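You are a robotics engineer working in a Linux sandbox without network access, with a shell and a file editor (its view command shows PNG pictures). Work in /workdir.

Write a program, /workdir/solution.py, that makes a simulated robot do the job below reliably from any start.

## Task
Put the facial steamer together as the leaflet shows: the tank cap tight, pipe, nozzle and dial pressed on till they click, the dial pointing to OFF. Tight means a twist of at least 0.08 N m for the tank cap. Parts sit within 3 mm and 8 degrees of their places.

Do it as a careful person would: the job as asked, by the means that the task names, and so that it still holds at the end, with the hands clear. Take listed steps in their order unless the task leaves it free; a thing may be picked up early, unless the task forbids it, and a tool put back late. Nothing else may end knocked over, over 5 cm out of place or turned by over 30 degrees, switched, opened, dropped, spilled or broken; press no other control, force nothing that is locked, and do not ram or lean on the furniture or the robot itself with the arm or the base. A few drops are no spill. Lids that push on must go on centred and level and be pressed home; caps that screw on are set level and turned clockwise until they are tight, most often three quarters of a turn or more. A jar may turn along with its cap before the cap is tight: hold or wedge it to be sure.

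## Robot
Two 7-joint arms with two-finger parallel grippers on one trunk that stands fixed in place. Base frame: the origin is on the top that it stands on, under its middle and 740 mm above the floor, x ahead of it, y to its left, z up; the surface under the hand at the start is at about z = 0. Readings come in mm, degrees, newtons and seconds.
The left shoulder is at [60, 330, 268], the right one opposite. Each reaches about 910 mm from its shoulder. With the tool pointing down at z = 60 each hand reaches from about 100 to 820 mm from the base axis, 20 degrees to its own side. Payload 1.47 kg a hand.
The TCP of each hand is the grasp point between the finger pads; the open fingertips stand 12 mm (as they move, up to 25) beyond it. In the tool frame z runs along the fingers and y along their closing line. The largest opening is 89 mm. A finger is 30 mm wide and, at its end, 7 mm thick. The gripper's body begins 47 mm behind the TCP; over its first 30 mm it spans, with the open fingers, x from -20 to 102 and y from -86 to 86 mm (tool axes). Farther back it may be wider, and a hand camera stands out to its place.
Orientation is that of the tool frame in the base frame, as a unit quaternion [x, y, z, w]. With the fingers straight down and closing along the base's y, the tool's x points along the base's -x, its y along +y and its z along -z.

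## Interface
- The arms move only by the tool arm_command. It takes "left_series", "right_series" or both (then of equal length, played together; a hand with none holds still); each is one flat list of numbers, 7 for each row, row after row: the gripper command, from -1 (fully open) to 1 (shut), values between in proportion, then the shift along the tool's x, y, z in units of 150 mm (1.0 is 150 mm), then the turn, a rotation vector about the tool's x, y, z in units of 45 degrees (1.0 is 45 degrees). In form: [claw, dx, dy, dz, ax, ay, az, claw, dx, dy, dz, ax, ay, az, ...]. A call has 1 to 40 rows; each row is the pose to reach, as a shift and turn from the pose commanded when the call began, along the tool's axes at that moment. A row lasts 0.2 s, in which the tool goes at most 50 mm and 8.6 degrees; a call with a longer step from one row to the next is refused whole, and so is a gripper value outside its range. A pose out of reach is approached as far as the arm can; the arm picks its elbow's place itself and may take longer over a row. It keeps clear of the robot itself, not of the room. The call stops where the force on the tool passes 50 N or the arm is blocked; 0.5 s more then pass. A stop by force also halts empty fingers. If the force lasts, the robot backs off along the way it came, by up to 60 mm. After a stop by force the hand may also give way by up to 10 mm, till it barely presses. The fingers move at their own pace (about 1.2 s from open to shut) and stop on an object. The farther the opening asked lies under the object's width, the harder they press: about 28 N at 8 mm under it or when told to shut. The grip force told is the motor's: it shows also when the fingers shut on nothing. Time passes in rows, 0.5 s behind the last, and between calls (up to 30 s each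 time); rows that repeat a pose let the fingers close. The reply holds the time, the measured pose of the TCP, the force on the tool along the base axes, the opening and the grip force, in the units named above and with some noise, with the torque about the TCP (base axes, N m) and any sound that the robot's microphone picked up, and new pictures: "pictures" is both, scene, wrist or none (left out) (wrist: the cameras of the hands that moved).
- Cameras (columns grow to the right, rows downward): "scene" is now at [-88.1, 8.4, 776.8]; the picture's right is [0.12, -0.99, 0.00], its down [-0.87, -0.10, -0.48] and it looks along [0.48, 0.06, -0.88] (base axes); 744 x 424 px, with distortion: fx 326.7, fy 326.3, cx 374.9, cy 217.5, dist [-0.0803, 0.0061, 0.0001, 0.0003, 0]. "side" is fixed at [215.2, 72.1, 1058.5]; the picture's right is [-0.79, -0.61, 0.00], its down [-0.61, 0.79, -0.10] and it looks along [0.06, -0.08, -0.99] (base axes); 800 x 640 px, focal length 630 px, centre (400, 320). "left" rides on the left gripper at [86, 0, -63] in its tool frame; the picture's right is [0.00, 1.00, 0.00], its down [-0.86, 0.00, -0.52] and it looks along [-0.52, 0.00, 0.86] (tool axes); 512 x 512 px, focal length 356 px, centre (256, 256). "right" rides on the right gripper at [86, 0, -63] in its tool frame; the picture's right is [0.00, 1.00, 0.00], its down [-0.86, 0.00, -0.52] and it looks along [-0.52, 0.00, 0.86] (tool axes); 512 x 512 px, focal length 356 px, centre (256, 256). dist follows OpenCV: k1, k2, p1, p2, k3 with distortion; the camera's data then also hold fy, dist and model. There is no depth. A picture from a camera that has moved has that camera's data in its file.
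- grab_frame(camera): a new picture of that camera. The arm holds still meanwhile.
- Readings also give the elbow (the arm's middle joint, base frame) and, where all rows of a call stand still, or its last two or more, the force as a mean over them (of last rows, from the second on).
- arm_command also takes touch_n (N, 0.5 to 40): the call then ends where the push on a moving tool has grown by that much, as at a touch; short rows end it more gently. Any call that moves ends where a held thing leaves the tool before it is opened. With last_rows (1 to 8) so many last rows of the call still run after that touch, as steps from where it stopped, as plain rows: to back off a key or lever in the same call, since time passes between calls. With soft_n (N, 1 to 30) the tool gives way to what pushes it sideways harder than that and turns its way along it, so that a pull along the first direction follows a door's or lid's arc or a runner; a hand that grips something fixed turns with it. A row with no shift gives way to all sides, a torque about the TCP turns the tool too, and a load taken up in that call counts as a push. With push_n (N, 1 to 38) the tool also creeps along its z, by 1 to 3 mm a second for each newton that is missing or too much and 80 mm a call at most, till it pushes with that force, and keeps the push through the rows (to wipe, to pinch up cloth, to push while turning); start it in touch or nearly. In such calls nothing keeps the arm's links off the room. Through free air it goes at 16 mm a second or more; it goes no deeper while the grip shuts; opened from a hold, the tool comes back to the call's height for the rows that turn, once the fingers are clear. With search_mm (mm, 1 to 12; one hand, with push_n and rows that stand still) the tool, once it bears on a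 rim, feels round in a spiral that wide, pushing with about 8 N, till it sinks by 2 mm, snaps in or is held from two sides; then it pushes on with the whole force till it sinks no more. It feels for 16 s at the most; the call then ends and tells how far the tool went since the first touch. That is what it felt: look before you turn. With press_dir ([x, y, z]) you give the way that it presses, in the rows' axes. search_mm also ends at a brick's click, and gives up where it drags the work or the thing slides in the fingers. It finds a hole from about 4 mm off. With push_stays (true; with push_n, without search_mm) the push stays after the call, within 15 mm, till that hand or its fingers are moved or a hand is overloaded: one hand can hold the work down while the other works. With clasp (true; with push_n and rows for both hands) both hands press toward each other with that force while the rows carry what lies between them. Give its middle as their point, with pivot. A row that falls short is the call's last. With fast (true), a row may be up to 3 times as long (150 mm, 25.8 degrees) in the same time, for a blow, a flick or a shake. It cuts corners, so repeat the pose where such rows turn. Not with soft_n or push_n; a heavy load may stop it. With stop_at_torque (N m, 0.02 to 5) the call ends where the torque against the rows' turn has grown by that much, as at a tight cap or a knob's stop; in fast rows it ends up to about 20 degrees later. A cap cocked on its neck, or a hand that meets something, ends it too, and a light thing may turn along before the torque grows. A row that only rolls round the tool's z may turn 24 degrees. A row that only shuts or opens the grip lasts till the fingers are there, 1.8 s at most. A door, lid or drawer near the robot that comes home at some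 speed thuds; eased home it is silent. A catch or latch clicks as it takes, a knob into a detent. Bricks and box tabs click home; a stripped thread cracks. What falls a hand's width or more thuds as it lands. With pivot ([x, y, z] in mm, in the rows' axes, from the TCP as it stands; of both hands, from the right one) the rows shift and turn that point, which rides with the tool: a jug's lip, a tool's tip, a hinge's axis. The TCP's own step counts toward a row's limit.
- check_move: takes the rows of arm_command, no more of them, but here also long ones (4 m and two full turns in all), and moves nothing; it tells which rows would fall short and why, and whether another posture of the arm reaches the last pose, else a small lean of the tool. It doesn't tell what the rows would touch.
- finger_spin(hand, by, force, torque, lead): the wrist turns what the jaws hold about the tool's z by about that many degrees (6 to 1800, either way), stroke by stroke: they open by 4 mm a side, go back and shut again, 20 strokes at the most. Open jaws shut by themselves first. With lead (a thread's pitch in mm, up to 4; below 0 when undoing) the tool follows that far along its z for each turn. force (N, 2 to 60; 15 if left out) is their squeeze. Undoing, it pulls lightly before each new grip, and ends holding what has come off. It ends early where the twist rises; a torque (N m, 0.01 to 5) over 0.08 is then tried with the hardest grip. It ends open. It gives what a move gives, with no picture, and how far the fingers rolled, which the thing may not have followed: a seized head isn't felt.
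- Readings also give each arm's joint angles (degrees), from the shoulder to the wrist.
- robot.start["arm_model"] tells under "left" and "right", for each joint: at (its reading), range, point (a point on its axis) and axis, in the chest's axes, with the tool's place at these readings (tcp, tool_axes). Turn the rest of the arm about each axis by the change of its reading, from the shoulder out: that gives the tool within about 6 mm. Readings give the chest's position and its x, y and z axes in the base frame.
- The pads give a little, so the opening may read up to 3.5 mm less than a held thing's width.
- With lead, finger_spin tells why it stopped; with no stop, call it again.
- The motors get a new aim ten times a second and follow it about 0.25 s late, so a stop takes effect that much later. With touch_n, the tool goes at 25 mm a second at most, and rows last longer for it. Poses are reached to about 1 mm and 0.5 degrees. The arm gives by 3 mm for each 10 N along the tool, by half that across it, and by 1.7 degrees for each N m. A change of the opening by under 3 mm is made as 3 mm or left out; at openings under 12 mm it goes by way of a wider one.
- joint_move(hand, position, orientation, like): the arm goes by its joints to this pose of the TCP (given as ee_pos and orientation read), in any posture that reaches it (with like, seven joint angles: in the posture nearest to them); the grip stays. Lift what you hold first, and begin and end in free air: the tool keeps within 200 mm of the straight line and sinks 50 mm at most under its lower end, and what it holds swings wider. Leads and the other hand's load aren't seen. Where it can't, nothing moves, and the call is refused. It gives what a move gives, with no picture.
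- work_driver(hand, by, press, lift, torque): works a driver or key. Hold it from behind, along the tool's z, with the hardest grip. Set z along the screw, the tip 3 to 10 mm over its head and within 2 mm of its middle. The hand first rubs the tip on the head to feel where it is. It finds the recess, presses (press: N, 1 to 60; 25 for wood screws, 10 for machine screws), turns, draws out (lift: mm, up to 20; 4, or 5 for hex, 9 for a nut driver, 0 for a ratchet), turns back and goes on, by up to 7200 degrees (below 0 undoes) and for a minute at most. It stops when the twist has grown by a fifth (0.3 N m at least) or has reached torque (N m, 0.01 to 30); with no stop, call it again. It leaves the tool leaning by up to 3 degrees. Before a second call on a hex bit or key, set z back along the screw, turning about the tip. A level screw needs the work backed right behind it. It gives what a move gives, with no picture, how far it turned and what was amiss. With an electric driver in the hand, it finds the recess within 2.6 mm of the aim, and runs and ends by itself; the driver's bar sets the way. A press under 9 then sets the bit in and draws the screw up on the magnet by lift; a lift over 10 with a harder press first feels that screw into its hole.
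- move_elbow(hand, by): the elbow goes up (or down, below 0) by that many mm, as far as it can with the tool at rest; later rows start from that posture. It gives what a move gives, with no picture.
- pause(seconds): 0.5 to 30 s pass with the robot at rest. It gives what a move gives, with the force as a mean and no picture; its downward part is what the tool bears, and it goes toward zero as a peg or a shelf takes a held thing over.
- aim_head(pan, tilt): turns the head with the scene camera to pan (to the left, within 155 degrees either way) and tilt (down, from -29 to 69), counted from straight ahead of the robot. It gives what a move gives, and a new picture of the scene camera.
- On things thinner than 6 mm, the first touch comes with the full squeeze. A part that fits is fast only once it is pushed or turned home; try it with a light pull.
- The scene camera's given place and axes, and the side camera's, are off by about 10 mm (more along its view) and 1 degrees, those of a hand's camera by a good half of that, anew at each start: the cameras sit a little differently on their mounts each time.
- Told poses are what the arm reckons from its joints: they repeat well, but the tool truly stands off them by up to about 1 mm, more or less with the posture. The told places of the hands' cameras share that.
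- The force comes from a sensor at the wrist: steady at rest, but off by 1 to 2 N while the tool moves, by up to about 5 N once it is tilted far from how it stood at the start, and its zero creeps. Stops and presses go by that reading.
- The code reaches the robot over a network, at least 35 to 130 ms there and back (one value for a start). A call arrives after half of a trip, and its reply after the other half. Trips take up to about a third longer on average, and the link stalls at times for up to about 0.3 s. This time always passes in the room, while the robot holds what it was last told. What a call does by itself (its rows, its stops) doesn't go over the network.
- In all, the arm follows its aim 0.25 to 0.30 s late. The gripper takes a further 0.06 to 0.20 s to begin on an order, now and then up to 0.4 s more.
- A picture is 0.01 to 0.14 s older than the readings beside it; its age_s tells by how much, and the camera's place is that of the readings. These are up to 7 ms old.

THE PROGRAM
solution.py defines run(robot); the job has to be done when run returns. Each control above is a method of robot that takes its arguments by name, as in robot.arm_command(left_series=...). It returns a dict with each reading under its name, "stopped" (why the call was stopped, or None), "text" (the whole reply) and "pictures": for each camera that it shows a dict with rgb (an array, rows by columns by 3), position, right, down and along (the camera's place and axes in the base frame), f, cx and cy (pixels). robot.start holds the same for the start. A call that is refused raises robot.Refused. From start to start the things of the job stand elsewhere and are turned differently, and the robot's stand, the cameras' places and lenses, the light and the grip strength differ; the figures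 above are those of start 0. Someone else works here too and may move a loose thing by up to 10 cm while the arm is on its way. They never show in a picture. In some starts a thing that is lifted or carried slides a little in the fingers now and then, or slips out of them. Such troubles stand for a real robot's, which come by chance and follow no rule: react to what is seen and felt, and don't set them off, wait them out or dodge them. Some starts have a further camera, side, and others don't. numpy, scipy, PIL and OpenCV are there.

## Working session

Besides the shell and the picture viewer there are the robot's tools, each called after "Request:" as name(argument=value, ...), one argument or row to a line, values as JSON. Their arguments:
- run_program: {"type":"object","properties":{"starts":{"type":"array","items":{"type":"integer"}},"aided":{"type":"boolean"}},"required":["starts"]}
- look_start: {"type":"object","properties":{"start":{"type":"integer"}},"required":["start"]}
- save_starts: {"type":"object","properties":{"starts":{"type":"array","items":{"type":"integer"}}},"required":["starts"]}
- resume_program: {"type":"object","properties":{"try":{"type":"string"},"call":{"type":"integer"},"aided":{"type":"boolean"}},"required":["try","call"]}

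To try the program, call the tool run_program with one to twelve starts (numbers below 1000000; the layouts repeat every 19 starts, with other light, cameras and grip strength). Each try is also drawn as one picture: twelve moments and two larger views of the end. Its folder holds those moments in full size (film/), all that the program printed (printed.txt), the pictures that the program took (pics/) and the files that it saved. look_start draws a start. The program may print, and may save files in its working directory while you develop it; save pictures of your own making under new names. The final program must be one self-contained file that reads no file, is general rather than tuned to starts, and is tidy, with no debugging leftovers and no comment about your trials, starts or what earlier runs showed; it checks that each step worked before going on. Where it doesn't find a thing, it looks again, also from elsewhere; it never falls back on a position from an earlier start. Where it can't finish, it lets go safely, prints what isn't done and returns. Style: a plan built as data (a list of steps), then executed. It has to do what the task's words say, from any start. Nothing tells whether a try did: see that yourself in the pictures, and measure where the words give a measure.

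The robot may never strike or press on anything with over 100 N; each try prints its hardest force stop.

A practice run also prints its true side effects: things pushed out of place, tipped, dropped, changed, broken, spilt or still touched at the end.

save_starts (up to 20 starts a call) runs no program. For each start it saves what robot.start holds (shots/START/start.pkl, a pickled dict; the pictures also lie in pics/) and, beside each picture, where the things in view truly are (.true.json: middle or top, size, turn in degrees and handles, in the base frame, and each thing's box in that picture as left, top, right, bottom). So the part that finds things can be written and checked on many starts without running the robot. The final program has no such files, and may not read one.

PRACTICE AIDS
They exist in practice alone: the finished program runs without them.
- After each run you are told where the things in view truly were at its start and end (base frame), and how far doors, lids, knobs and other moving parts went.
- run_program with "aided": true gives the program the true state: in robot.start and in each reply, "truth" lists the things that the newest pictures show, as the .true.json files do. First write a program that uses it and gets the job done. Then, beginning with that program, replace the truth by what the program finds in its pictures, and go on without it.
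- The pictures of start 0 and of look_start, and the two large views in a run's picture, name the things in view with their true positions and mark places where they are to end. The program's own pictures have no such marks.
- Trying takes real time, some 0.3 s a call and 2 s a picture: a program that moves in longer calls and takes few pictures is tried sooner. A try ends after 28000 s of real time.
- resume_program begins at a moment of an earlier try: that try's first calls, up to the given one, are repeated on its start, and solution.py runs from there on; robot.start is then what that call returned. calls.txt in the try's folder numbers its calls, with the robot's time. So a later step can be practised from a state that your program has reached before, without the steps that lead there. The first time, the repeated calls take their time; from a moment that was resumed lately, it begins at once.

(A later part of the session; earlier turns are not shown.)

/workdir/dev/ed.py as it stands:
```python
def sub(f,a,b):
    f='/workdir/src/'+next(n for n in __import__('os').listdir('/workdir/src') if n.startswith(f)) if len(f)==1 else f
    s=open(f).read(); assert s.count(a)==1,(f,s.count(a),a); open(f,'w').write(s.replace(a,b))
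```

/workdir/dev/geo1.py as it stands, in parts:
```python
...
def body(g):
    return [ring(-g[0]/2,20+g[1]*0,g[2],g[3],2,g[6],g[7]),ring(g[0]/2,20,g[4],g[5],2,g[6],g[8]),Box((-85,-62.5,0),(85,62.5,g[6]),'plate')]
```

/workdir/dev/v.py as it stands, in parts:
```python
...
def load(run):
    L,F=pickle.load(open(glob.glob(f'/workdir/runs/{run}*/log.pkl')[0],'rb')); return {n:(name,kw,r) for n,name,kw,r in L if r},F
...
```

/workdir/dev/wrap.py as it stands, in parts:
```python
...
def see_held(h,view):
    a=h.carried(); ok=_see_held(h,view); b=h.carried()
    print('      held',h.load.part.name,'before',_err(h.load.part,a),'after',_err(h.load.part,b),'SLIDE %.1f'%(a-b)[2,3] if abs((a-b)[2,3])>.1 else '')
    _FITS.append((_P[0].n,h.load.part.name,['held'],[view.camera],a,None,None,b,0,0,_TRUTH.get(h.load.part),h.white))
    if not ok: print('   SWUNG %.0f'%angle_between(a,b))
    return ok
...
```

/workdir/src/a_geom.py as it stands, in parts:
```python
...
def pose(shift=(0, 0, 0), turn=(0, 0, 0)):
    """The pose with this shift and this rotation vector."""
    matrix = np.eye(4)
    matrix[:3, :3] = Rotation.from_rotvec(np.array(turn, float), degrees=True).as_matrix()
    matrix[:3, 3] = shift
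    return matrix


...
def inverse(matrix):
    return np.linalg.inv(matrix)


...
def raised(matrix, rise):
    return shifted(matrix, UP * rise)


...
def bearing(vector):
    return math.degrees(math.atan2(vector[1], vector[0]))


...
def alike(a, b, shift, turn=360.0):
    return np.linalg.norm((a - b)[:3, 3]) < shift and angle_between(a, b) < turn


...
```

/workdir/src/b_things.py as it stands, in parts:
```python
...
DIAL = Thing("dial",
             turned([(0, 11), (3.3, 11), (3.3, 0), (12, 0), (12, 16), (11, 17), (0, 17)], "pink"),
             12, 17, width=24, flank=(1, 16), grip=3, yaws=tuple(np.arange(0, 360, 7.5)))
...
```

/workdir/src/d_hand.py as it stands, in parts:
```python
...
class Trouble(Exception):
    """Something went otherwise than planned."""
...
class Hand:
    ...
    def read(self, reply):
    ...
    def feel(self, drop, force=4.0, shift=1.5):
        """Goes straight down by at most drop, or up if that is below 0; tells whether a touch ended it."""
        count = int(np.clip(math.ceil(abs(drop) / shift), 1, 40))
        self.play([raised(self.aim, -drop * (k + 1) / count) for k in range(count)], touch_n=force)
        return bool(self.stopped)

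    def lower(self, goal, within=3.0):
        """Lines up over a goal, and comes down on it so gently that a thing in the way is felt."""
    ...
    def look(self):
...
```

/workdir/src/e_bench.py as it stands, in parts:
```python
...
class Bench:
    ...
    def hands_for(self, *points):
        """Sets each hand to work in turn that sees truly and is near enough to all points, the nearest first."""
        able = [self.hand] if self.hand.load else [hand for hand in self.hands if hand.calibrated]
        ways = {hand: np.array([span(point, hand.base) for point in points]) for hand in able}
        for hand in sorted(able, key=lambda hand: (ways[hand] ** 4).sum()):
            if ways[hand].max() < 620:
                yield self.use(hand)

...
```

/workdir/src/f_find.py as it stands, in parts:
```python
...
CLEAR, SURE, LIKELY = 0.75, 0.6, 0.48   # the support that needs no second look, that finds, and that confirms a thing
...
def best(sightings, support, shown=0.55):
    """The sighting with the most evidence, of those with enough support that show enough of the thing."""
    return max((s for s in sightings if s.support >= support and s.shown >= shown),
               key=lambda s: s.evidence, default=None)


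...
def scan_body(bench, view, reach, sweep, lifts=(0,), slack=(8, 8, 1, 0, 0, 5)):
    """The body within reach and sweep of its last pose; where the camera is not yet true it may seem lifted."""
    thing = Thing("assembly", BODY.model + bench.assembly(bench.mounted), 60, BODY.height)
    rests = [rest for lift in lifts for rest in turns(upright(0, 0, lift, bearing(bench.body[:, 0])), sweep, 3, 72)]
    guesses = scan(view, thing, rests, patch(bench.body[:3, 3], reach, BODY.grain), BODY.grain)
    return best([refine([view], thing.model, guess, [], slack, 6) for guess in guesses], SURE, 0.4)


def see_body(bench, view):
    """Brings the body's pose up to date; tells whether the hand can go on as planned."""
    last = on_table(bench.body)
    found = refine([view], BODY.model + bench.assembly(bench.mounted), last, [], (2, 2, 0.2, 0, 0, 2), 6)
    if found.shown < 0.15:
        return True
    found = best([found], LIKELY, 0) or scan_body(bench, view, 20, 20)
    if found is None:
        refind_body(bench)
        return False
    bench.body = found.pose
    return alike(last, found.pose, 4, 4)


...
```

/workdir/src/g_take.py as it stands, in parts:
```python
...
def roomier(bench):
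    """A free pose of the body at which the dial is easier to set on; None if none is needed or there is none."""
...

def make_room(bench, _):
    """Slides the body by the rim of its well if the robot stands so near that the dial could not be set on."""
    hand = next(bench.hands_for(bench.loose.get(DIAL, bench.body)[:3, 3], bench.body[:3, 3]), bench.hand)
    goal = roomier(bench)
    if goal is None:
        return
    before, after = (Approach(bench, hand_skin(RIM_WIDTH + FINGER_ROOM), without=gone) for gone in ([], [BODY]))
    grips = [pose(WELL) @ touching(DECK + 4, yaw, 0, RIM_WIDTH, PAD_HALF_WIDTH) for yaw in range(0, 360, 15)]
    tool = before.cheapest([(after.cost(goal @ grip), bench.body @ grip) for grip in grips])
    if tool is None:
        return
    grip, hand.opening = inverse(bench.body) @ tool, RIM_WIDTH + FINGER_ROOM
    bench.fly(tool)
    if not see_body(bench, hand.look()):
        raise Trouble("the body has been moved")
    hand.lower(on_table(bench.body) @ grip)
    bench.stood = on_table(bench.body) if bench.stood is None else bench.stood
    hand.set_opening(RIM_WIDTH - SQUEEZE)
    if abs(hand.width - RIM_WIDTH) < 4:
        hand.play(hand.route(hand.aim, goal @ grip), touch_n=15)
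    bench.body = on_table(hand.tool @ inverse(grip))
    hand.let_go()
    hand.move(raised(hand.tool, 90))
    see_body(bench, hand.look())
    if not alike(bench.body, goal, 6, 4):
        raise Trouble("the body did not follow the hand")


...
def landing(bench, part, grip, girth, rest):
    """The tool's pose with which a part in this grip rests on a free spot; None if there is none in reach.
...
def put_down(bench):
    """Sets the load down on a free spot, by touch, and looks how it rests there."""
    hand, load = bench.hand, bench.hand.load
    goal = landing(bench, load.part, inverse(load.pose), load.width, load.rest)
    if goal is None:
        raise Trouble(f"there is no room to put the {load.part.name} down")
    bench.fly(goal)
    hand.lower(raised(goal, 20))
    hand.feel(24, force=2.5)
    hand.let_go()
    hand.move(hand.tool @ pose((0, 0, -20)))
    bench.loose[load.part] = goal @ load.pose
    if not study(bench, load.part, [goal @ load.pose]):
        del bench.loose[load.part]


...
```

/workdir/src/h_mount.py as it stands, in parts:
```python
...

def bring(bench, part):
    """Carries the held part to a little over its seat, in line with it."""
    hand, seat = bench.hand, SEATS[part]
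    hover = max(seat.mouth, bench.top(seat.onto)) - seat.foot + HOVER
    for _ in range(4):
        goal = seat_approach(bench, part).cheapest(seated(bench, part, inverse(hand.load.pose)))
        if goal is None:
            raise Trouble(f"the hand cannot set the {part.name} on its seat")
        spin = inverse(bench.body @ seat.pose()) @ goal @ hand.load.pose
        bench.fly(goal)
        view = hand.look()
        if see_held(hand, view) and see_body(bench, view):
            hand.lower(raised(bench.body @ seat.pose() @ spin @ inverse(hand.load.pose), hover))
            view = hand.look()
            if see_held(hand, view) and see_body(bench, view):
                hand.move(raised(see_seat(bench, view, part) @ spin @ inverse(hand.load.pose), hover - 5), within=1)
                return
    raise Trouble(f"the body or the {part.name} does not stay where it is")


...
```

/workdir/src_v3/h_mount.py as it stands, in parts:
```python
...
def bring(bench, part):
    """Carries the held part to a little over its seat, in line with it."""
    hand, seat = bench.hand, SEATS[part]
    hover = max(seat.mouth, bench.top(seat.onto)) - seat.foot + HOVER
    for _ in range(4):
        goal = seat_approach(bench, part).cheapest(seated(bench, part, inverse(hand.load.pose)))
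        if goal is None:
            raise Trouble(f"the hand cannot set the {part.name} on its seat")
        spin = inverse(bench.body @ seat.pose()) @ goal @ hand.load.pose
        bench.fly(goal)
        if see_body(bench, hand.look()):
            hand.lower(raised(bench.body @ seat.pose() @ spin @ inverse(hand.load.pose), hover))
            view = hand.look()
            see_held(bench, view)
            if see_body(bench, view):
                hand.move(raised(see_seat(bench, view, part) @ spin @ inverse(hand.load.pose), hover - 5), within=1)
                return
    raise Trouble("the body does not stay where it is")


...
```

```bash
cd /workdir && cp -r src src_v4 && cat > /tmp/e1.py <<'EOF'
exec(open('dev/ed.py').read())
sub('g', '''def make_room(bench, _):
    """Slides the body by the rim of its well if the robot stands so near that the dial could not be set on."""
    hand = next(bench.hands_for(bench.loose.get(DIAL, bench.body)[:3, 3], bench.body[:3, 3]), bench.hand)
    goal = roomier(bench)
    if goal is None:
        return
    before, after''', '''def drag_body(bench, goal):
    """Draws the body toward a pose by the rim of its well; it may lag, as the rim turns a little between the pads."""
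    hand = bench.hand
    before, after''')
sub('g', '''    see_body(bench, hand.look())
    if not alike(bench.body, goal, 6, 4):
        raise Trouble("the body did not follow the hand")
''', '''    see_body(bench, hand.look())


def make_room(bench, _):
    """Slides the body a little if the robot stands so near that the dial could hardly be set on."""
    next(bench.hands_for(bench.loose.get(DIAL, bench.body)[:3, 3], bench.body[:3, 3]), None)
    goal = roomier(bench)
    for _ in range(4):
        if goal is not None and not alike(bench.body, goal, 6, 4):
            drag_body(bench, goal)
''')
sub('g', '''    hand, load = bench.hand, bench.hand.load
    goal = landing(''', '''    hand, load = bench.hand, bench.hand.load
    see_held(hand, hand.look())
    goal = landing(''')
sub('g', '''    hand.lower(raised(goal, 20))
    hand.feel(24, force=2.5)
''', '''    hand.lower(raised(goal, 40))
    hand.feel(44, force=2.5)
''')
sub('h', '''def bring(bench, part):''', '''def checked_view(hand):
    """A view from a hand, in which its load still has its bearing."""
    view = hand.look()
    if not see_held(hand, view):
        raise Trouble(f"the {hand.load.part.name} has swung round in the fingers")
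    return view


def bring(bench, part):''')
sub('h', '''        view = hand.look()
        if see_held(hand, view) and see_body(bench, view):
            hand.lower(raised(bench.body @ seat.pose() @ spin @ inverse(hand.load.pose), hover))
            view = hand.look()
            if see_held(hand, view) and see_body(bench, view):
''', '''        if see_body(bench, checked_view(hand)):
            hand.lower(raised(bench.body @ seat.pose() @ spin @ inverse(hand.load.pose), hover))
            view = checked_view(hand)
            if see_body(bench, view):
''')
sub('h', '''f"the body or the {part.name} does not stay where it is"''', '''"the body does not stay where it is"''')
sub('f', '''    found = best([found], LIKELY, 0) or scan_body(bench, view, 20, 20)
''', '''    if found.support < CLEAR:
        found = best(filter(None, [found, scan_body(bench, view, 20, 20)]), LIKELY, 0)
''')
EOF
python /tmp/e1.py && awk 'length>120' src/*.py; cat dev/build.py; cat dev/wrap.py
```

```text
"""build.py final | [until=N] [resume=RUN:step.action[:call]] [hook=file]"""
import sys,glob,pickle,ast
src=''.join(open(f).read() for f in sorted(glob.glob('/workdir/src/*.py')))
o=dict(a.split('=') for a in sys.argv[1:] if '=' in a)
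if 'final' not in sys.argv:
    res=None
    if 'resume' in o:
        run,ij,*c=o['resume'].split(':'); i,j=map(int,ij.split('.'))
        st=pickle.load(open(glob.glob(f'/workdir/runs/{run}*/states.pkl')[0],'rb'))
        k=[k for k in st if k[:2]==(i,j) and (not c or k[2]==int(c[0]))][0]; res=(k[2],i,j,st[k]); print('resume at call',k[2])
    src+='\n_RESUME=%r\n_UNTIL=%d\n_PAD=%d\n_HOOK=None\n'%(res,int(o.get('until',99)),int(o.get('pad',0)))+open('/workdir/dev/wrap.py').read()
    if 'hook' in o: src+=open(o['hook']).read()
ast.parse(src); open('/workdir/solution.py','w').write(src)
print(len(src.splitlines()),'lines')


# ---- DEV WRAPPER ----
import sys as _sys, pickle as _pk, time as _time, traceback as _tb
np.set_printoptions(precision=1, suppress=True, linewidth=220)
_NAMES={'steamer leaflet':LEAFLET,'steamer body':BODY,'charcoal filter':FILTER,'water tank':TANK,'tank cap':CAP,'steam pipe':PIPE,'aroma basket':BASKET,'aroma wick':WICK,'swivel nozzle':NOZZLE,'dial knob':DIAL}
_BY={t.name:t for t in _NAMES.values()}
_TRUTH={}; _LOG=[]; _FITS=[]; _STATES={}; _P=[None]
def _tpose(t):
    p=upright(t['centre'][0],t['centre'][1],t['foot_top_z'][0],t['yaw'])
    return p@pose((0,9,0)) if 'nozzle' in t['name'] else p
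def _who(skip=2):
    f=_sys._getframe(skip); o=[]
    while f and f.f_code.co_name not in('run','_run'):
        n=f.f_code.co_name
        if not n.startswith(('_','<')) and n not in('play','call','carry_out','attempt') and [n]!=o[-1:]: o.append(n)
        f=f.f_back
    return '>'.join(reversed(o))
class _Proxy:
    def __init__(s,robot): s.r=robot; s.n=_RESUME[0] if _RESUME else 0; s.start=robot.start; s.Refused=robot.Refused; s.keep('start',{},robot.start); s.bench=None
    def keep(s,name,kw,rep):
        for t in rep.get('truth') or []:
            if t['name'] in _NAMES: _TRUTH[_NAMES[t['name']]]=t
        r=dict(rep); r['pictures']={k:{**p,'rgb':cv2.imencode('.png',np.asarray(p['rgb']),[16,1])[1]} for k,p in (rep.get('pictures') or {}).items()}
        _LOG.append((s.n,name,kw,r))
    def __getattr__(s,name):
        def call(**kw):
            try: rep=getattr(s.r,name)(**kw)
            except s.Refused as e:
                print('   REFUSED',name,_who(),str(e)[:200]); _LOG.append((s.n,name,kw,None)); raise
            s.n+=1
            s.keep(name,kw,rep)
            if name=='check_move':
                if 'short' in rep['text']: print('   check',_who()[-40:],rep['text'][:130])
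                elif not _STATES.get('okay'): _STATES['okay']=1; print('   check ok text:',rep['text'][:200])
                return rep
            side=next((k[:-7] for k in kw if k.endswith('_series')),kw.get('camera',kw.get('hand')))
            if side in('left','right'):
                T=pose(rep[side+'_ee_pos'],Rotation.from_quat(rep[side+'_orientation']).as_rotvec(degrees=True))
                extra=[l[:130] for l in rep['text'].split('\n') if not l.startswith(('left','right','chest','head','t:'))]
                if kw.get('pictures'): print('%d LOOK %s %s %s'%(s.n,side[0],_who(),T[:3,3]))
                else: print('%d t%.0f %s %s %s yaw%.0f j7 %.0f F%s T%s w%.1f'%(s.n,rep['t'],side[0],_who(),T[:3,3],yaw_of(T),rep[side+'_joint angles'][6],np.array(rep.get(side+'_mean force',rep[side+'_force'])),rep[side+'_ft_torque'],rep[side+'_width']),{k:v for k,v in kw.items() if k in('push_n','search_mm')} or '',extra or '')
            else: print(s.n,name,kw)
            return rep
        return call
_refine=refine
def _err(th,p):
    if th not in _TRUTH: return ''
    t=_TRUTH[th]
    if t['tilt']>3: return 'mid err%s TILT%d/%d'%((apply(p,th.middle)-t['centre']),t['tilt'],tilt_of(p))
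    g=_tpose(t); return 'err%s'%(p-g)[:3,3]+(' %.1f'%wrap(bearing(p[:,0])-bearing(g[:,0])) if th.period or th is DIAL else '')
def refine(views,model,guess,others,slack,reach=4.0,axes=ORIGIN):
    r=_refine(views,model,guess,others,slack,reach,axes)
    th=next((t for t in (*_NAMES.values(),TRAY,LEAFLET) if t.model is model),BODY if model[0][0] is BODY.model[0][0] else None)
    who=_who().split('>')[-3:]
    print('      fit %s %s %.2f/%.2f e%.0f at%s moved%s %s'%(th.name if th else 'stack','>'.join(who),r.support,r.shown,r.evidence,r.pose[:3,3],(r.pose-guess)[:3,3],_err(th,r.pose)))
    _FITS.append((_P[0].n,th and th.name,who,[v.camera for v in views],guess,slack,reach,r.pose,r.support,r.shown,_TRUTH.get(th),_P[0].bench.hand.white))
    return r
_see_held=see_held
def see_held(h,view):
    a=h.carried(); ok=_see_held(h,view); b=h.carried()
    print('      held',h.load.part.name,'before',_err(h.load.part,a),'after',_err(h.load.part,b),'SLIDE %.1f'%(a-b)[2,3] if abs((a-b)[2,3])>.1 else '')
    _FITS.append((_P[0].n,h.load.part.name,['held'],[view.camera],a,None,None,b,0,0,_TRUTH.get(h.load.part),h.white))
    if not ok: print('   SWUNG %.0f'%angle_between(a,b))
    return ok
_pick=pick
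def pick(bench,part,grip,girth,rest):
    t=bench.loose[part]@grip; h=bench.hand
    print('   PICK',part.name,h.side,'polar',h.polar(t),'stretch %.0f'%h.stretch(t),'leeway %.0f'%bench.leeway(t),'tilt %.0f->%.0f'%(tilt_of(bench.loose[part]),tilt_of(rest)),'purchase',purchase(part,grip),'cpu %.0f'%_time.process_time())
    return _pick(bench,part,grip,girth,rest)
_solve=solve_mount
def solve_mount(shots,mount):
    m,b,s=_solve(shots,mount); d=inverse(mount)@m
    print('   MOUNT',d[:3,3],turn_of(d).round(2).tolist(),'support %.2f'%s,'body err',(b-_tpose(_TRUTH[BODY]))[:2,3] if BODY in _TRUTH else b[:2,3])
    return m,b,s
_mark=read_mark
def read_mark(view,dial):
    m=_mark(view,dial)
    print('      mark',m if m is None else 'dial yaw %.1f'%bearing(m[:,0]),'true',_TRUTH.get(DIAL,{}).get('yaw'))
    return m
def _plain(v):
    if isinstance(v,Thing): return ('thing',v.name)
    if isinstance(v,Hand): return ('hand',v.side)
    if isinstance(v,Box): return ('box',[v.low.tolist(),v.high.tolist()])
    if isinstance(v,Load): return ('load',[_plain(x) for x in vars(v).values()])
    if isinstance(v,np.ndarray): return ('array',v.tolist())
    if isinstance(v,dict): return ('dict',[(_plain(k),_plain(x)) for k,x in v.items()])
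    if isinstance(v,(list,set)): return (type(v).__name__,[_plain(x) for x in v])
    return ('raw',v.item() if isinstance(v,np.generic) else v)
def _unplain(v,b):
    k,x=v
    return {'thing':lambda:_BY[x],'hand':lambda:b.hands[x=='right'],'array':lambda:np.array(x),'dict':lambda:{_unplain(p,b):_unplain(q,b) for p,q in x},'list':lambda:[_unplain(p,b) for p in x],'set':lambda:{_unplain(p,b) for p in x},'raw':lambda:x,'box':lambda:Box(*x),'load':lambda:Load(*[_unplain(p,b) for p in x])}[k]()
def _state(b): return [{k:_plain(v) for k,v in vars(o).items() if k not in('robot','hands')} for o in (b,*b.hands)]
def _restore(b,st):
    for o,d in zip((b,*b.hands),st):
        for k,v in d.items(): setattr(o,k,_unplain(v,b))
_init=Bench.__init__
def _init2(b,robot):
    _init(b,robot); robot.bench=b
    if _RESUME: _restore(b,_RESUME[3])
Bench.__init__=_init2
def _traced(i,j,f):
    def _g(bench,part):
        _STATES[i,j,_P[0].n]=_state(bench)
        print('== step %d.%d %s %s (call %d, cpu %.0f)'%(i,j,f.__name__,part.name,_P[0].n,_time.process_time()))
        if _TRUTH.get(part): print('      truth',_TRUTH[part]['centre'],_TRUTH[part]['yaw'],_TRUTH[part]['tilt'],_TRUTH[part]['foot_top_z'])
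        return f(bench,part)
    return _g
PLAN[:]=[Step(s.aim,s.part,tuple(_traced(i,j,f) for j,f in enumerate(s.actions) if not _RESUME or (i,j)>=_RESUME[1:3])) for i,s in enumerate(PLAN) if (not _RESUME or i>=_RESUME[1]) and i<=_UNTIL]
_run=run
def run(robot):
    _P[0]=p=_Proxy(robot)
    try:
        if _HOOK: _HOOK(p)
        else: _run(p)
    except Exception: print(_tb.format_exc()[-1500:])
    finally:
        _pk.dump((_LOG,_FITS),open('log.pkl','wb')); _pk.dump(_STATES,open('states.pkl','wb'))
        print('END calls',p.n,'cpu %.0f'%_time.process_time())
        if _PAD: print(' '*2600)
        if _PAD: print('TROUBLES',_TROUBLES)
_TROUBLES=[]
def _tinit(self,*a):
    Exception.__init__(self,*a); _TROUBLES.append((_P[0].n,a[0])); print('!! TROUBLE',a[0])
Trouble.__init__=_tinit
```

```bash
cd /workdir && cat src/c_vision.py; cat dev/h_drop.py
```

```text
# ----------------------------------------------------------------------------
# Seeing: a thing's edges are projected into a picture and compared with it
# ----------------------------------------------------------------------------

CHANNELS = np.array([(0.33, 0.33, 0.33), (1.5, -2.1, 0.6), (0.3, 0.9, -1.2)], np.float32)  # light, red, yellow
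HUES = {"yellow": (0, 0, 1), "green": (0, -1, 0), "blue": (0, -0.5, -0.85), "pink": (0, 1, 0),
        "dark": (-1, 0, 0), "grey": (0, 0, -1)}     # how the channels differ from those of what is round it
SHADES = {"yellow": (0.09, 0.94), "green": (-0.86, 0.29), "blue": (-0.22, -0.52), "pink": (0.47, 0.08),
          "dark": (0, 0), "white": (0, 0)}          # red and yellow as shares of the light
CLEAR_EDGE = 0.035  # the change per pixel, as a share of the brightness
NOISE_FLOOR = 100   # the least brightness that counts, in units of the picture's noise
DIRECTIONS = 16
SCAN_POINTS = 70


def told_camera(picture):
    camera = np.eye(4)
    camera[:3, :3] = Rotation.from_matrix(np.c_[picture["right"], picture["down"], picture["along"]]).as_matrix()
    camera[:3, 3] = picture["position"]
    return camera


class View:
    """A picture without distortion or colour cast, the pose of its camera, and the scene of the hand that bears it."""

    def __init__(self, picture, camera, white=1.0, own=()):
        self.camera, self.eye, self.own = camera, camera[:3, 3], list(own)
        self.focal = np.array([picture["f"], picture.get("fy", picture["f"])])
        self.centre = np.array([picture["cx"], picture["cy"]]) - 0.5
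        rgb = (np.asarray(picture["rgb"]) / white).astype(np.float32)
        if "dist" in picture:
            lens = np.eye(3)
            lens[:2] = np.c_[np.diag(self.focal), self.centre]
            rgb = cv2.undistort(rgb, lens, np.asarray(picture["dist"], float))
        self.colours = cv2.GaussianBlur(rgb @ CHANNELS.T, (0, 0), 0.6)
        self.size = np.array(rgb.shape[1::-1])
        red = self.colours[..., 1]
        self.noise = float(np.median(np.abs(red - cv2.GaussianBlur(red, (0, 0), 1.5))))

    def depth(self, points):
        return (points - self.eye) @ self.camera[:3, 2]

    def scale(self, point):
        """The size of a pixel at this point."""
        return max(float(self.depth(point)), 60.0) / self.focal[0]

    def project(self, points):
        local = (points - self.eye) @ self.camera[:3, :3]
        return local[..., :2] / np.maximum(local[..., 2:], 1.0) * self.focal + self.centre

    def rays(self, pixels):
        return np.c_[(pixels - self.centre) / self.focal, np.ones(len(pixels))] @ self.camera[:3, :3].T

    def shows(self, pixels, margin=4):
        return ((pixels >= margin) & (pixels < self.size - margin)).all(axis=-1)

    def sample(self, pixels):
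        at = [pixels[..., 1], pixels[..., 0]]
        return np.stack([map_coordinates(self.colours[..., k], at, order=1, mode="nearest") for k in range(3)], -1)

    def colour(self, points):
        """The usual colour in each group of points."""
        return np.median(self.sample(self.project(points)), axis=-2)

    def tinted(self, points, tints):
        """Whether each group of points has one of these tints."""
        colour = self.colour(points)
        shade = colour[..., 1:] / (colour[..., :1] + 5)
        return np.any([np.linalg.norm(shade - SHADES[tint], axis=-1) < 0.25 + 0.35 * math.hypot(*SHADES[tint])
                       for tint in tints], axis=0)


@dataclass
class Outline:
    """The edges of a thing that a view should show."""
    points: np.ndarray      # in the thing's frame
    normals: np.ndarray     # in the picture, away from the side that has the hue
    hues: np.ndarray        # the colour that falls off along the normal; zero where it is not known
    rim: np.ndarray         # whether the edge parts two solids, or one from the background
    trust: np.ndarray
    shown: float            # the share of its edges that are neither hidden nor outside the picture


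def outline(view, model, where, others=(), spacing=4.0):
    """The outline of a model at a pose, behind the other things of a scene, with a point every few pixels."""
    scene, step = placed(model, where), spacing * view.scale(where[:3, 3])
    others = [item for item in others if all(item[0] is not solid for solid, _ in model)]
    pieces = []
    for solid, frame in scene:
        along, direction = solid.lines(apply(inverse(frame), view.eye), step)
        pieces.append((apply(frame, along), apply(frame, along + 0.1 * direction),
                       np.full(len(along), solid.trust), np.full(len(along), solid.smooth)))
    points, ahead, trust, smooth = map(np.concatenate, zip(*pieces))
    pixels, depth = view.project(points), view.depth(points)
    normals = (view.project(ahead) - pixels)[:, ::-1] * (1, -1)
    normals /= np.linalg.norm(normals, axis=1, keepdims=True) + 1e-9
    depths, tints = (found.reshape(3, -1) for found in
                     cast(scene, view.eye, view.rays(np.vstack([pixels, pixels - normals, pixels + normals]))))
    rim, hues, flip = tints[1] != tints[2], np.zeros((len(points), 3)), np.zeros(len(points), bool)
    facing = (depths[0] > depth - 1.0) & (rim | ~smooth)
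    keep = facing & view.shows(pixels) & (cast(others, view.eye, view.rays(pixels))[0] > depth - 1.0)
    for tint, hue in reversed(HUES.items()):
        tinted = rim & (tints[1:] == tint).any(axis=0)
        hues[tinted], flip[tinted] = hue, tints[2, tinted] == tint
    normals[flip] *= -1
    return Outline(apply(inverse(where), points[keep]), normals[keep], hues[keep], rim[keep], trust[keep],
                   keep.sum() / max(facing.sum(), 1))


def edge_strength(fall, hues):
    """How strongly a fall of colour across an edge speaks for it."""
    plain = np.linalg.norm(fall, axis=-1)
    return np.where(hues.any(axis=-1), np.maximum(0.15 * plain + (fall * hues).sum(axis=-1), 0), plain)


def find_edges(view, shape, where, reach):
    """For each point of an outline, how far along its normal the picture has an edge, and how clear it is."""
    pixels = view.project(apply(where, shape.points))
    steps = np.arange(-reach - 1.5, reach + 1.6, 0.5)
    across = pixels[:, None] + steps[:, None] * shape.normals[:, None]
    along = shape.normals[:, None, ::-1] * (1, -1)
    profile = sum(view.sample(across + shift * along) for shift in (-1.2, 0, 1.2)) / 3
    light = np.maximum(profile[..., :1].mean(axis=1, keepdims=True) + 20, NOISE_FLOOR * view.noise)
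    fall = (profile[:, :-4] - profile[:, 4:]) / (2 * light)
    beyond = profile[:, -3:].mean(axis=1, keepdims=True)
    fall[..., 1:] -= fall[..., :1] * beyond[..., 1:] / (beyond[..., :1] + 5)  # a shadow changes no hue
    strength = edge_strength(fall, shape.hues[:, None])
    before, middle, after = strength[:, :-2], strength[:, 1:-1], strength[:, 2:]
    peaks = np.where((middle >= before) & (middle > after), middle, 0)
    pick = np.arange(len(pixels)), (peaks * np.exp(-(steps[3:-3] / reach) ** 2)).argmax(axis=1)
    bend = np.minimum(before[pick] - 2 * middle[pick] + after[pick], -1e-9)
    offsets = steps[3:-3][pick[1]] + np.clip(0.25 * (before[pick] - after[pick]) / bend, -0.25, 0.25)
    return offsets, np.tanh(peaks[pick] / CLEAR_EDGE) ** 2


class Match:
    """The edges that one view shows of a thing, as lines on which the points of its outline should lie."""

    def __init__(self, view, model, where, others=(), reach=3.0):
        self.view, self.shape = view, outline(view, model, where, [*others, *view.own])
        offsets, clearness = find_edges(view, self.shape, where, reach)
        self.lines = self.across(where) + offsets
        self.counts = self.shape.trust * np.where(self.shape.rim, 1.0, 0.5)
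        self.weights = clearness * self.counts
        self.hits = clearness * (np.abs(offsets) < 0.7 + 0.3 / self.shape.trust / view.scale(where[:3, 3]))

    def across(self, where):
        return (self.view.project(apply(where, self.shape.points)) * self.shape.normals).sum(axis=1)

    def misfit(self, where, scatter):
        """Residuals in units of their scatter, with the far ones played down."""
        error = (self.across(where) - self.lines) / scatter
        return np.sqrt(self.weights * np.log1p(error ** 2)) * np.sign(error)

    def clearness(self):
        """The share of the outline that has a clear edge anywhere within reach."""
        return float(self.weights.sum() / (self.counts.sum() + 1e-6))

    def support(self):
        """The share of the outline, and of its rim above all, that has a clear edge close by."""
        counts = self.shape.trust * np.where(self.shape.rim, 1.0, 0.15)
        return float(counts @ self.hits / (counts.sum() + 1e-6))

    def evidence(self):
        """Grows with each edge that is found and falls with each that is not; tells look-alikes apart."""
        return float(self.shape.trust @ (self.hits - 0.4))


@dataclass
class Sighting:
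    pose: np.ndarray
    support: float
    shown: float
    evidence: float


def nudged(where, change):
    """The pose after a shift and a turn about its origin, both along the base axes."""
    return pose(where[:3, 3] + change[:3], change[3:]) @ pose(-where[:3, 3]) @ where


def refine(views, model, guess, others, slack, reach=4.0, axes=ORIGIN):
    """The pose near guess that fits the views best; slack tells how unsure it is along and about each of the axes."""
    slack = np.array(slack, float)
    spread = (np.kron(np.eye(2), axes[:3, :3]) * slack)[:, slack > 0]
    change, where = np.zeros(spread.shape[1]), guess

    def residuals(trial, matches, scatter):
        moved = nudged(guess, spread @ trial)
        return np.concatenate([match.misfit(moved, scatter) for match in matches] + [trial])

    for pixels in (reach, reach, (reach + 2) / 2, 2.0):
        matches = [Match(view, model, where, others, pixels) for view in views]
        change = least_squares(residuals, change, args=(matches, pixels / 4), max_nfev=8).x
        where = nudged(guess, spread @ change)
    matches = [Match(view, model, where, others) for view in views]
    shown = np.array([match.shape.shown for match in matches])
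    support = shown @ [match.support() for match in matches] / (shown.sum() + 1e-6)
    return Sighting(where, float(support), float(shown.max()), sum(match.evidence() for match in matches))


class EdgeMaps:
    """A shrunken picture's answer to edges of each direction and hue that lie within a pixel of each place."""

    def __init__(self, view, shrink):
        self.view, self.shrink = view, shrink
        small = cv2.resize(view.colours, None, fx=1 / shrink, fy=1 / shrink, interpolation=cv2.INTER_AREA)
        light = np.maximum(small[..., :1], 0) + 20
        relative = np.dstack([np.log(light), small[..., 1:] / light])
        self.slopes = [cv2.Sobel(relative, cv2.CV_32F, *order, scale=1 / 8) for order in ((1, 0), (0, 1))]
        self.maps = {}

    def answer(self, hue, direction):
        if (hue, direction) not in self.maps:
            cos, sin, _ = heading(direction * 360 / DIRECTIONS).astype(np.float32)
            (x, y), colour = self.slopes, np.array(hue, np.float32)
            along = sin * x - cos * y
            strength = (edge_strength(-cos * x - sin * y, colour)
                        - (edge_strength(along, colour) + edge_strength(-along, colour)) / 2)
            answer = cv2.dilate(np.tanh(np.maximum(strength, 0) / (2 * CLEAR_EDGE)), np.ones((3, 3)))
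            self.maps[hue, direction] = np.pad(answer, 1)
        return self.maps[hue, direction]

    def score(self, shape, rest, spots):
        """The mean answer to a sample of the outline's points, with the thing on each of the spots."""
        counts = np.cumsum(np.sqrt(shape.trust) * np.where(shape.rim, 1.0, 0.3))
        sample = np.searchsorted(counts, (np.arange(SCAN_POINTS) + 0.5) / SCAN_POINTS * counts[-1])
        limit = np.array(self.slopes[0].shape[1::-1]) + 1
        pixels = self.view.project(apply(rest, shape.points[sample])[:, None] + spots)
        cells = np.clip((pixels + 0.5) / self.shrink + 1, 0, limit).astype(int)
        total = sum(self.answer(tuple(hue), round(bearing(normal) * DIRECTIONS / 360) % DIRECTIONS)[at[:, 1], at[:, 0]]
                    for at, normal, hue in zip(cells, shape.normals[sample], shape.hues[sample]))
        return total / SCAN_POINTS * shape.shown


def turns(rest, sweep, step, arm):
    """A rest turned through a sweep of yaws, so finely that a point at arm's length moves by little over a step."""
    count = max(1, math.ceil(sweep / math.degrees(1.5 * step / arm)))
    return [spun(sweep * ((k + 0.5) / count - 0.5)) @ rest for k in range(count)]


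def scan(view, thing, rests, spots, step, count=3):
    """The few likeliest poses of a thing that has one of the rests on one of the spots."""
    spots = spots[view.shows(view.project(spots)) & (view.depth(spots) > 60)]
    if not len(spots):
        return []
    scale = view.scale(np.median(spots, axis=0))
    maps = EdgeMaps(view, max(1.0, step / scale / 2))
    spacing = max(3.0, (thing.radius + thing.height / 3) / scale / 6)
    tiles = np.unique(spots[:, :2] // (0.3 * scale * view.focal[0]), axis=0, return_inverse=True)[1].ravel()
    scores = np.zeros((len(rests), len(spots)))
    for tile, (row, rest) in product(range(tiles.max() + 1), enumerate(rests)):
        members = tiles == tile
        shape = outline(view, thing.model, shifted(rest, spots[members].mean(axis=0)), spacing=spacing)
        if shape.shown > 0.4:
            scores[row, members] = maps.score(shape, rest, spots[members])
    found = []
    while len(found) < count and scores.max() > 0.25:
        row, column = np.unravel_index(scores.argmax(), scores.shape)
        found.append(shifted(rests[row], spots[column]))
        similar = [alike(rests[row], rest, math.inf, 40) for rest in rests]
        scores[np.ix_(similar, np.linalg.norm(spots - spots[column], axis=1) < 4 * step)] = 0
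    return found


def solve_mount(shots, mount):
    """Where a camera sits on its wrist, from views of the body at rest.

    Each shot holds a view, the wrist's pose and the body's pose as that view alone gave it.
    Returns the mount, the body's pose and the least support that any view gives them.
    """
    spread = np.array([8, 8, 8, 0.8, 0.8, 0.8, 50, 50, 20])
    views, wrists, poses = zip(*shots)
    last = poses[-1]

    def unpack(change):
        x, y, yaw = (change * spread)[6:]
        return (mount @ pose(*(change * spread)[:6].reshape(2, 3)),
                upright(last[0, 3] + x, last[1, 3] + y, 0, bearing(last[:, 0]) + yaw))

    def seen_as(change):
        seat, body = unpack(change)
        return [view.camera @ inverse(wrist @ seat) @ body for view, wrist in zip(views, wrists)]

    def residuals(change, matches, scatter):
        return np.concatenate([m.misfit(where, scatter) for m, where in zip(matches, seen_as(change))] + [change])

    change = np.zeros(len(spread))
    for pixels, scatter in ((3, 8.0), (4, 1.0), (2, 0.5), (2, 0.4)):
        matches = [Match(view, BODY.model, where, reach=pixels) for view, where in zip(views, poses)]
        change = least_squares(residuals, change, args=(matches, scatter), max_nfev=15).x
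        poses = seen_as(change)
    return (*unpack(change), min(Match(view, BODY.model, where).support() for view, where in zip(views, poses)))


def read_mark(view, dial):
    """The dial's pose, turned so that the dark line on its top lies along its -x; None if the line is not plain."""
    top = dial @ pose(UP * DIAL.height)
    rim = apply(top, circle(DIAL.radius - 2, 0, 4)[0])
    rays = rim - view.eye
    steep = -rays[:, 2] > 0.5 * np.linalg.norm(rays, axis=1)
    if not (steep & view.shows(view.project(rim)) & (cast(view.own, view.eye, rays)[0] > 0.99)).all():
        return None

    def levels(frame, points):
        return np.log(np.maximum(view.sample(view.project(apply(frame, points))) @ (1.0, 0.4, 0.0), 0) + 10)

    angles, radii, offsets = np.arange(0, 360, 2.0), np.arange(2.5, 9.6, 0.5), np.arange(-3, 3.1, 0.25)
    round_top = levels(top, [[-heading(angle) * radius for radius in radii[3:]] for angle in angles]).mean(axis=1)
    dip = np.minimum(np.roll(round_top, 14), np.roll(round_top, -14)) - round_top
    if dip.max() < 0.12:
        return None
    yaw = angles[dip.argmax()]
    strip = levels(top @ spun(yaw), [[(-radius, -offset, 0) for offset in offsets] for radius in radii])
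    dark = np.linspace(strip[:, 0], strip[:, -1], len(offsets)).T - strip
    weights = np.maximum(dark - dark.max(axis=1, keepdims=True) / 3, 1e-6)
    slope = np.polyfit(radii, weights @ offsets / weights.sum(axis=1), 1)[0]
    return dial @ spun(yaw + math.degrees(math.atan(slope)))

def _HOOK(p):
    b=Bench(p); find_body(b,None)
    try: find_parts(b,None)
    except Trouble: pass
    rng=np.random.default_rng(int(abs(p.start['left_ee_pos'][0])*10))
    for part in (FILTER,TANK,CAP,DIAL,PIPE,BASKET,WICK,NOZZLE):
        try:
            b.loose={q:_tpose(_TRUTH[q]) for q in PARTS if q in _TRUTH and _TRUTH[q]['tilt']<3}
            if part not in b.loose: print('DROP skip',part.name,_TRUTH.get(part)); continue
            take(b,part); h=b.hand
            home,_=seat_approach(b,part).cheapest(seated(b,part,inverse(h.held)))
            if home is None: home=seated(b,part,inverse(h.held))[0]
            top=shifted(h.tool,UP*(min(295,160+h.hang())-h.tool[2,3])); goal=shifted(home,UP*(top[2,3]-home[2,3]))
            u=rng.uniform(-.6,.8)
            if u>0: h.move(top); rows=h.route(h.aim,goal); k=int(u*len(rows))
            else: rows=h.route(h.aim,top); k=int(-u/.6*len(rows))
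            rows=rows+rows[-1:]*3
            ser=np.array(h.series(rows)[h.side+'_series']).reshape(-1,7); h.opening=part.width+FINGER_ROOM
            ser[max(k-1,0):,0]=1-2*h.opening/FULL_OPENING
            h.part=None; rep=p.arm_command(**{h.side+'_series':ser.ravel().tolist()}); h.read(rep); h.aim=h.tool
            at=(rows[k]@h.held)[:3,3]; p.pause(seconds=4)
            b.overlook(at*(1,1,0),LOOKOUT); p.grab_frame(camera='scene')
            t=_TRUTH[part]; print('DROP',part.name,'from',at,'->',t['centre'],'yaw',t['yaw'],'tilt',t['tilt'],t['foot_top_z'],'dist %.0f'%np.linalg.norm(at[:2]-t['centre'][:2]))
            c=np.array(t['centre'])
            for z,w in ((LOOKOUT,60),(200,0),(200,-70)):
                b.overlook(c,z,w)
        except Trouble as e:
            b.hand.part=None; b.hand.set_opening(60); b.hand.rise(280)
    for q in PARTS: t=_TRUTH[q]; print('FINAL',q.name,t['centre'],t['yaw'],t['tilt'],t['foot_top_z'])
```

```bash
cd /workdir && python dev/build.py pad=1
```

```text
2205 lines
```

Request:
run_program(
  starts=[12,11,10,13,26],
  aided=true,
)

```text
start 12: the program ran to its end; ended at 761 s after 474 calls; force stops 0; side effects: none; picture: runs/035_start12/film.png
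truly, at the start (base frame, mm): steamer body middle [193.0, -178.0, 32.0], turned -83.0 degrees; charcoal filter middle [245.0, 57.0, 19.0], turned -90.0 degrees; water tank middle [235.0, 122.0, 53.0], turned -90.0 degrees; aroma basket middle [174.0, -409.0, 18.0], turned -90.0 degrees; aroma wick middle [244.0, -414.0, 23.0], turned -90.0 degrees; tank cap middle [175.0, -8.0, 13.0], turned -90.0 degrees; steam pipe middle [237.0, -569.0, 54.0], turned -90.0 degrees; swivel nozzle middle [230.0, -487.0, 41.0], turned -70.0 degrees; dial knob middle [245.0, -3.0, 13.0], turned -150.0 degrees; steamer leaflet middle [481.0, -194.0, 133.0], turned -96.0 degrees; honey stock carton middle [590.0, 175.0, 55.0], turned -91.0 degrees; right steamer tray middle [203.0, -494.0, 7.0], turned -90.0 degrees; left steamer tray middle [205.0, 77.0, 7.0], turned -90.0 degrees
truly, at the end (base frame, mm): steamer body middle [195.0, -180.0, 32.0], turned -103.0 degrees; charcoal filter middle [226.0, -144.0, 60.0], turned -179.0 degrees; water tank middle [226.0, -145.0, 94.0], turned -23.0 degrees; aroma basket middle [207.0, -228.0, 141.0], turned -29.0 degrees; aroma wick middle [207.0, -228.0, 149.0], turned -15.0 degrees; tank cap middle [226.0, -145.0, 139.0], turned 82.0 degrees; steam pipe middle [207.0, -228.0, 95.0], turned 1.0 degrees; swivel nozzle middle [198.0, -226.0, 168.0], turned -103.0 degrees; dial knob middle [159.0, -172.0, 54.0], turned -103.0 degrees; right steamer tray middle [203.0, -494.0, 7.0], turned -90.0 degrees; aloe stock carton middle [590.0, 415.0, 55.0], turned -88.0 degrees; honey stock carton middle [590.0, 175.0, 55.0], turned -91.0 degrees; olive stock carton middle [590.0, -630.0, 55.0], turned -92.0 degrees; left steamer tray middle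 [205.0, 77.0, 7.0], turned -90.0 degrees
                                                                                                                                                                                                                                                                                                                                                                                                                                                                                                                                                                                                                                                                                                                                                                                                                                                                                                                                                                                                                                                                                                                                                                                                                                                                                                                                                                                                                                                                                                                                                                                                                                                                                                                                                                                                                                                                                                                                                                                                                                                                                                                                                                                                                                                                                                                                                                                                                                                      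                                                                                             
TROUBLES [(396, 'the nozzle is 6 degrees off')]

start 11: the program ran to its end; ended at 760 s after 492 calls; force stops 0; side effects: none; picture: runs/035_start11/film.png
truly, at the start (base frame, mm): steamer body middle [204.0, -244.0, 32.0], turned -78.0 degrees; charcoal filter middle [245.0, 7.0, 19.0], turned -90.0 degrees; water tank middle [235.0, 72.0, 53.0], turned -90.0 degrees; aroma basket middle [163.0, -437.0, 18.0], turned -89.0 degrees; aroma wick middle [233.0, -441.0, 23.0], turned -89.0 degrees; tank cap middle [175.0, -58.0, 13.0], turned -90.0 degrees; steam pipe middle [231.0, -596.0, 54.0], turned -89.0 degrees; swivel nozzle middle [221.0, -514.0, 41.0], turned -69.0 degrees; dial knob middle [245.0, -53.0, 13.0], turned -150.0 degrees; right steamer tray middle [194.0, -522.0, 7.0], turned -89.0 degrees; left steamer tray middle [205.0, 27.0, 7.0], turned -90.0 degrees; steamer leaflet middle [470.0, -279.0, 133.0], turned -101.0 degrees; honey stock carton middle [590.0, 125.0, 55.0], turned -91.0 degrees
truly, at the end (base frame, mm): steamer body middle [227.0, -209.0, 32.0], turned -99.0 degrees; charcoal filter middle [255.0, -171.0, 60.0], turned 171.0 degrees; water tank middle [255.0, -172.0, 94.0], turned -67.0 degrees; aroma basket middle [241.0, -257.0, 141.0], turned -12.0 degrees; aroma wick middle [242.0, -256.0, 149.0], turned 8.0 degrees; tank cap middle [255.0, -172.0, 139.0], turned 36.0 degrees; steam pipe middle [241.0, -256.0, 95.0], turned -53.0 degrees; swivel nozzle middle [232.0, -255.0, 168.0], turned -99.0 degrees; dial knob middle [190.0, -203.0, 54.0], turned -100.0 degrees; right steamer tray middle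 [194.0, -522.0, 7.0], turned -89.0 degrees; aloe stock carton middle [590.0, 365.0, 55.0], turned -88.0 degrees; honey stock carton middle [590.0, 125.0, 55.0], turned -91.0 degrees; olive stock carton middle [590.0, -680.0, 55.0], turned -92.0 degrees
                                                                                                                                                                                                                                                                                                                                                                                                                                                                                                                                                                                                                                                                                                                                                                                                                                                                                                                                                                                                                                                                                                                                                                                                                                                                                                                                                                                                                                                                                                                                                                                                                                                                                                                                                                                                                                                                                                                                                                                                                                                                                                                                                                                                                                  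                                                                                                                                                                                                                                                                                                                      
TROUBLES [(95, 'the body has been moved')]

start 10: the program ran to its end; ended at 789 s after 452 calls; force stops 0; side effects: none; picture: runs/035_start10/film.png
truly, at the start (base frame, mm): steamer body middle [214.0, -241.0, 32.0], turned -90.0 degrees; charcoal filter middle [245.0, 7.0, 19.0], turned -90.0 degrees; water tank middle [235.0, 72.0, 53.0], turned -90.0 degrees; aroma basket middle [174.0, -459.0, 18.0], turned -85.0 degrees; aroma wick middle [244.0, -458.0, 23.0], turned -85.0 degrees; tank cap middle [175.0, -58.0, 13.0], turned -90.0 degrees; steam pipe middle [252.0, -613.0, 54.0], turned -85.0 degrees; swivel nozzle middle [237.0, -532.0, 41.0], turned -65.0 degrees; dial knob middle [245.0, -53.0, 13.0], turned -150.0 degrees; left steamer tray middle [205.0, 27.0, 7.0], turned -90.0 degrees; honey stock carton middle [590.0, 125.0, 55.0], turned -91.0 degrees; right steamer tray middle [211.0, -541.0, 7.0], turned -85.0 degrees; steamer leaflet middle [490.0, -324.0, 133.0], turned -99.0 degrees
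truly, at the end (base frame, mm): steamer body middle [251.0, -239.0, 32.0], turned -108.0 degrees; charcoal filter middle [285.0, -206.0, 60.0], turned 162.0 degrees; water tank middle [285.0, -206.0, 94.0], turned -25.0 degrees; aroma basket middle [259.0, -288.0, 141.0], turned -35.0 degrees; aroma wick middle [260.0, -288.0, 149.0], turned -28.0 degrees; tank cap middle [285.0, -206.0, 139.0], turned 65.0 degrees; steam pipe middle [259.0, -288.0, 95.0], turned -5.0 degrees; swivel nozzle middle [250.0, -286.0, 168.0], turned -103.0 degrees; dial knob middle [216.0, -228.0, 54.0], turned -108.0 degrees; right steamer tray middle [211.0, -541.0, 7.0], turned -85.0 degrees; aloe stock carton middle [590.0, 365.0, 55.0], turned -88.0 degrees; honey stock carton middle [590.0, 125.0, 55.0], turned -91.0 degrees; steamer leaflet middle [490.0, -324.0, 133.0], turned -99.0 degrees; olive stock carton middle [590.0, -680.0, 55.0], turned -92.0 degrees
                                                                                                                                                                                                                                                                                                                                                                                                                                                                                                                                                                                                                                                                                                                                                                                                                                                                                                                                                                                                                                                                                                                                                                                                                                                                                                                                                                                                                                                                                           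                                                                                                                                                                                                                                                                                                                                                                                                                                                                                                                                                                                                                                                                                                                                                                                                                                                                                                                                                                                                                                                                                            
TROUBLES []

start 13: the program ran to its end; ended at 754 s after 484 calls; force stops 0; side effects: none; picture: runs/035_start13/film.png
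truly, at the start (base frame, mm): steamer body middle [193.0, -203.0, 32.0], turned -88.0 degrees; charcoal filter middle [248.0, 57.0, 19.0], turned -91.0 degrees; water tank middle [238.0, 122.0, 53.0], turned -91.0 degrees; aroma wick middle [235.0, -435.0, 23.0], turned -81.0 degrees; tank cap middle [177.0, -7.0, 13.0], turned -91.0 degrees; steam pipe middle [254.0, -589.0, 54.0], turned -81.0 degrees; swivel nozzle middle [233.0, -510.0, 41.0], turned -61.0 degrees; dial knob middle [247.0, -3.0, 13.0], turned -151.0 degrees; steamer leaflet middle [508.0, -239.0, 133.0], turned -86.0 degrees; left steamer tray middle [208.0, 77.0, 7.0], turned -91.0 degrees; right steamer tray middle [208.0, -521.0, 7.0], turned -81.0 degrees; honey stock carton middle [590.0, 175.0, 55.0], turned -91.0 degrees
truly, at the end (base frame, mm): steamer body middle [195.0, -205.0, 32.0], turned -109.0 degrees; charcoal filter middle [230.0, -172.0, 60.0], turned 176.0 degrees; water tank middle [229.0, -173.0, 94.0], turned -29.0 degrees; aroma wick middle [203.0, -254.0, 149.0], turned -27.0 degrees; tank cap middle [229.0, -173.0, 139.0], turned 71.0 degrees; steam pipe middle [202.0, -254.0, 95.0], turned 8.0 degrees; swivel nozzle middle [193.0, -251.0, 168.0], turned -108.0 degrees; dial knob middle [160.0, -193.0, 54.0], turned -109.0 degrees; right steamer tray middle [208.0, -521.0, 7.0], turned -81.0 degrees; aloe stock carton middle [590.0, 415.0, 55.0], turned -88.0 degrees; honey stock carton middle [590.0, 175.0, 55.0], turned -91.0 degrees; left steamer tray middle [208.0, 77.0, 7.0], turned -91.0 degrees; olive stock carton middle [590.0, -630.0, 55.0], turned -92.0 degrees
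                                                                                                                                                                                                                                                                                                                                                                                                                                                                                                                                                                                                                                                                                                                                                                                                                                                                                                                                                                                                                                                                                                                                                                                                                                                                                                                                                                                                                                                                                                                                                                                                                                                                                                                                                                                                                                                                                                                                                                                                                                                                                                                                                                                                                                                                                                                                                                                                                                                                                                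                                                   
TROUBLES [(404, 'the nozzle is 6 degrees off')]

start 26: the program ran to its end; ended at 695 s after 408 calls; force stops 0; side effects: none; picture: runs/035_start26/film.png
truly, at the start (base frame, mm): steamer body middle [259.0, 54.0, 32.0], turned -112.0 degrees; charcoal filter middle [295.0, 307.0, 19.0], turned -90.0 degrees; water tank middle [285.0, 372.0, 53.0], turned -90.0 degrees; aroma basket middle [219.0, -195.0, 18.0], turned -94.0 degrees; aroma wick middle [288.0, -206.0, 23.0], turned -94.0 degrees; tank cap middle [225.0, 242.0, 13.0], turned -90.0 degrees; steam pipe middle [272.0, -360.0, 54.0], turned -94.0 degrees; swivel nozzle middle [270.0, -277.0, 41.0], turned -74.0 degrees; dial knob middle [295.0, 247.0, 13.0], turned -150.0 degrees; steamer leaflet middle [545.0, -30.0, 133.0], turned -84.0 degrees; left steamer tray middle [255.0, 327.0, 7.0], turned -90.0 degrees; right steamer tray middle [243.0, -282.0, 7.0], turned -94.0 degrees; honey stock carton middle [640.0, 425.0, 55.0], turned -91.0 degrees
truly, at the end (base frame, mm): steamer body middle [259.0, 54.0, 32.0], turned -112.0 degrees; charcoal filter middle [295.0, 85.0, 60.0], turned -97.0 degrees; water tank middle [295.0, 85.0, 94.0], turned -102.0 degrees; aroma basket middle [264.0, 5.0, 141.0], turned -86.0 degrees; aroma wick middle [264.0, 5.0, 149.0], turned -71.0 degrees; tank cap middle [295.0, 85.0, 139.0], turned 138.0 degrees; steam pipe middle [263.0, 5.0, 95.0], turned -26.0 degrees; swivel nozzle middle [255.0, 8.0, 168.0], turned -112.0 degrees; dial knob middle [225.0, 68.0, 54.0], turned -113.0 degrees; right steamer tray middle [243.0, -282.0, 7.0], turned -94.0 degrees; left steamer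 tray middle [255.0, 327.0, 7.0], turned -90.0 degrees; olive stock carton middle [640.0, -380.0, 55.0], turned -92.0 degrees; honey stock carton middle [640.0, 425.0, 55.0], turned -91.0 degrees; steamer leaflet middle [545.0, -30.0, 133.0], turned -84.0 degrees; aloe stock carton middle [640.0, 665.0, 55.0], turned -88.0 degrees
                                                                                                                                                                                                                                                                                                                                                                                                                                                                                                                                                                                                                                                                                                                                                                                                                                                                                                                                                                                                                                                                                                                                                                                                                                                                                                                                                                                                                                                                                                                                                                                                                                                                                                                                                                                                                                                                                                                                                                                                                                                                                                                                                   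                                                                                                                                                                                                                                                                                                                                                                                                                                    
TROUBLES []
```

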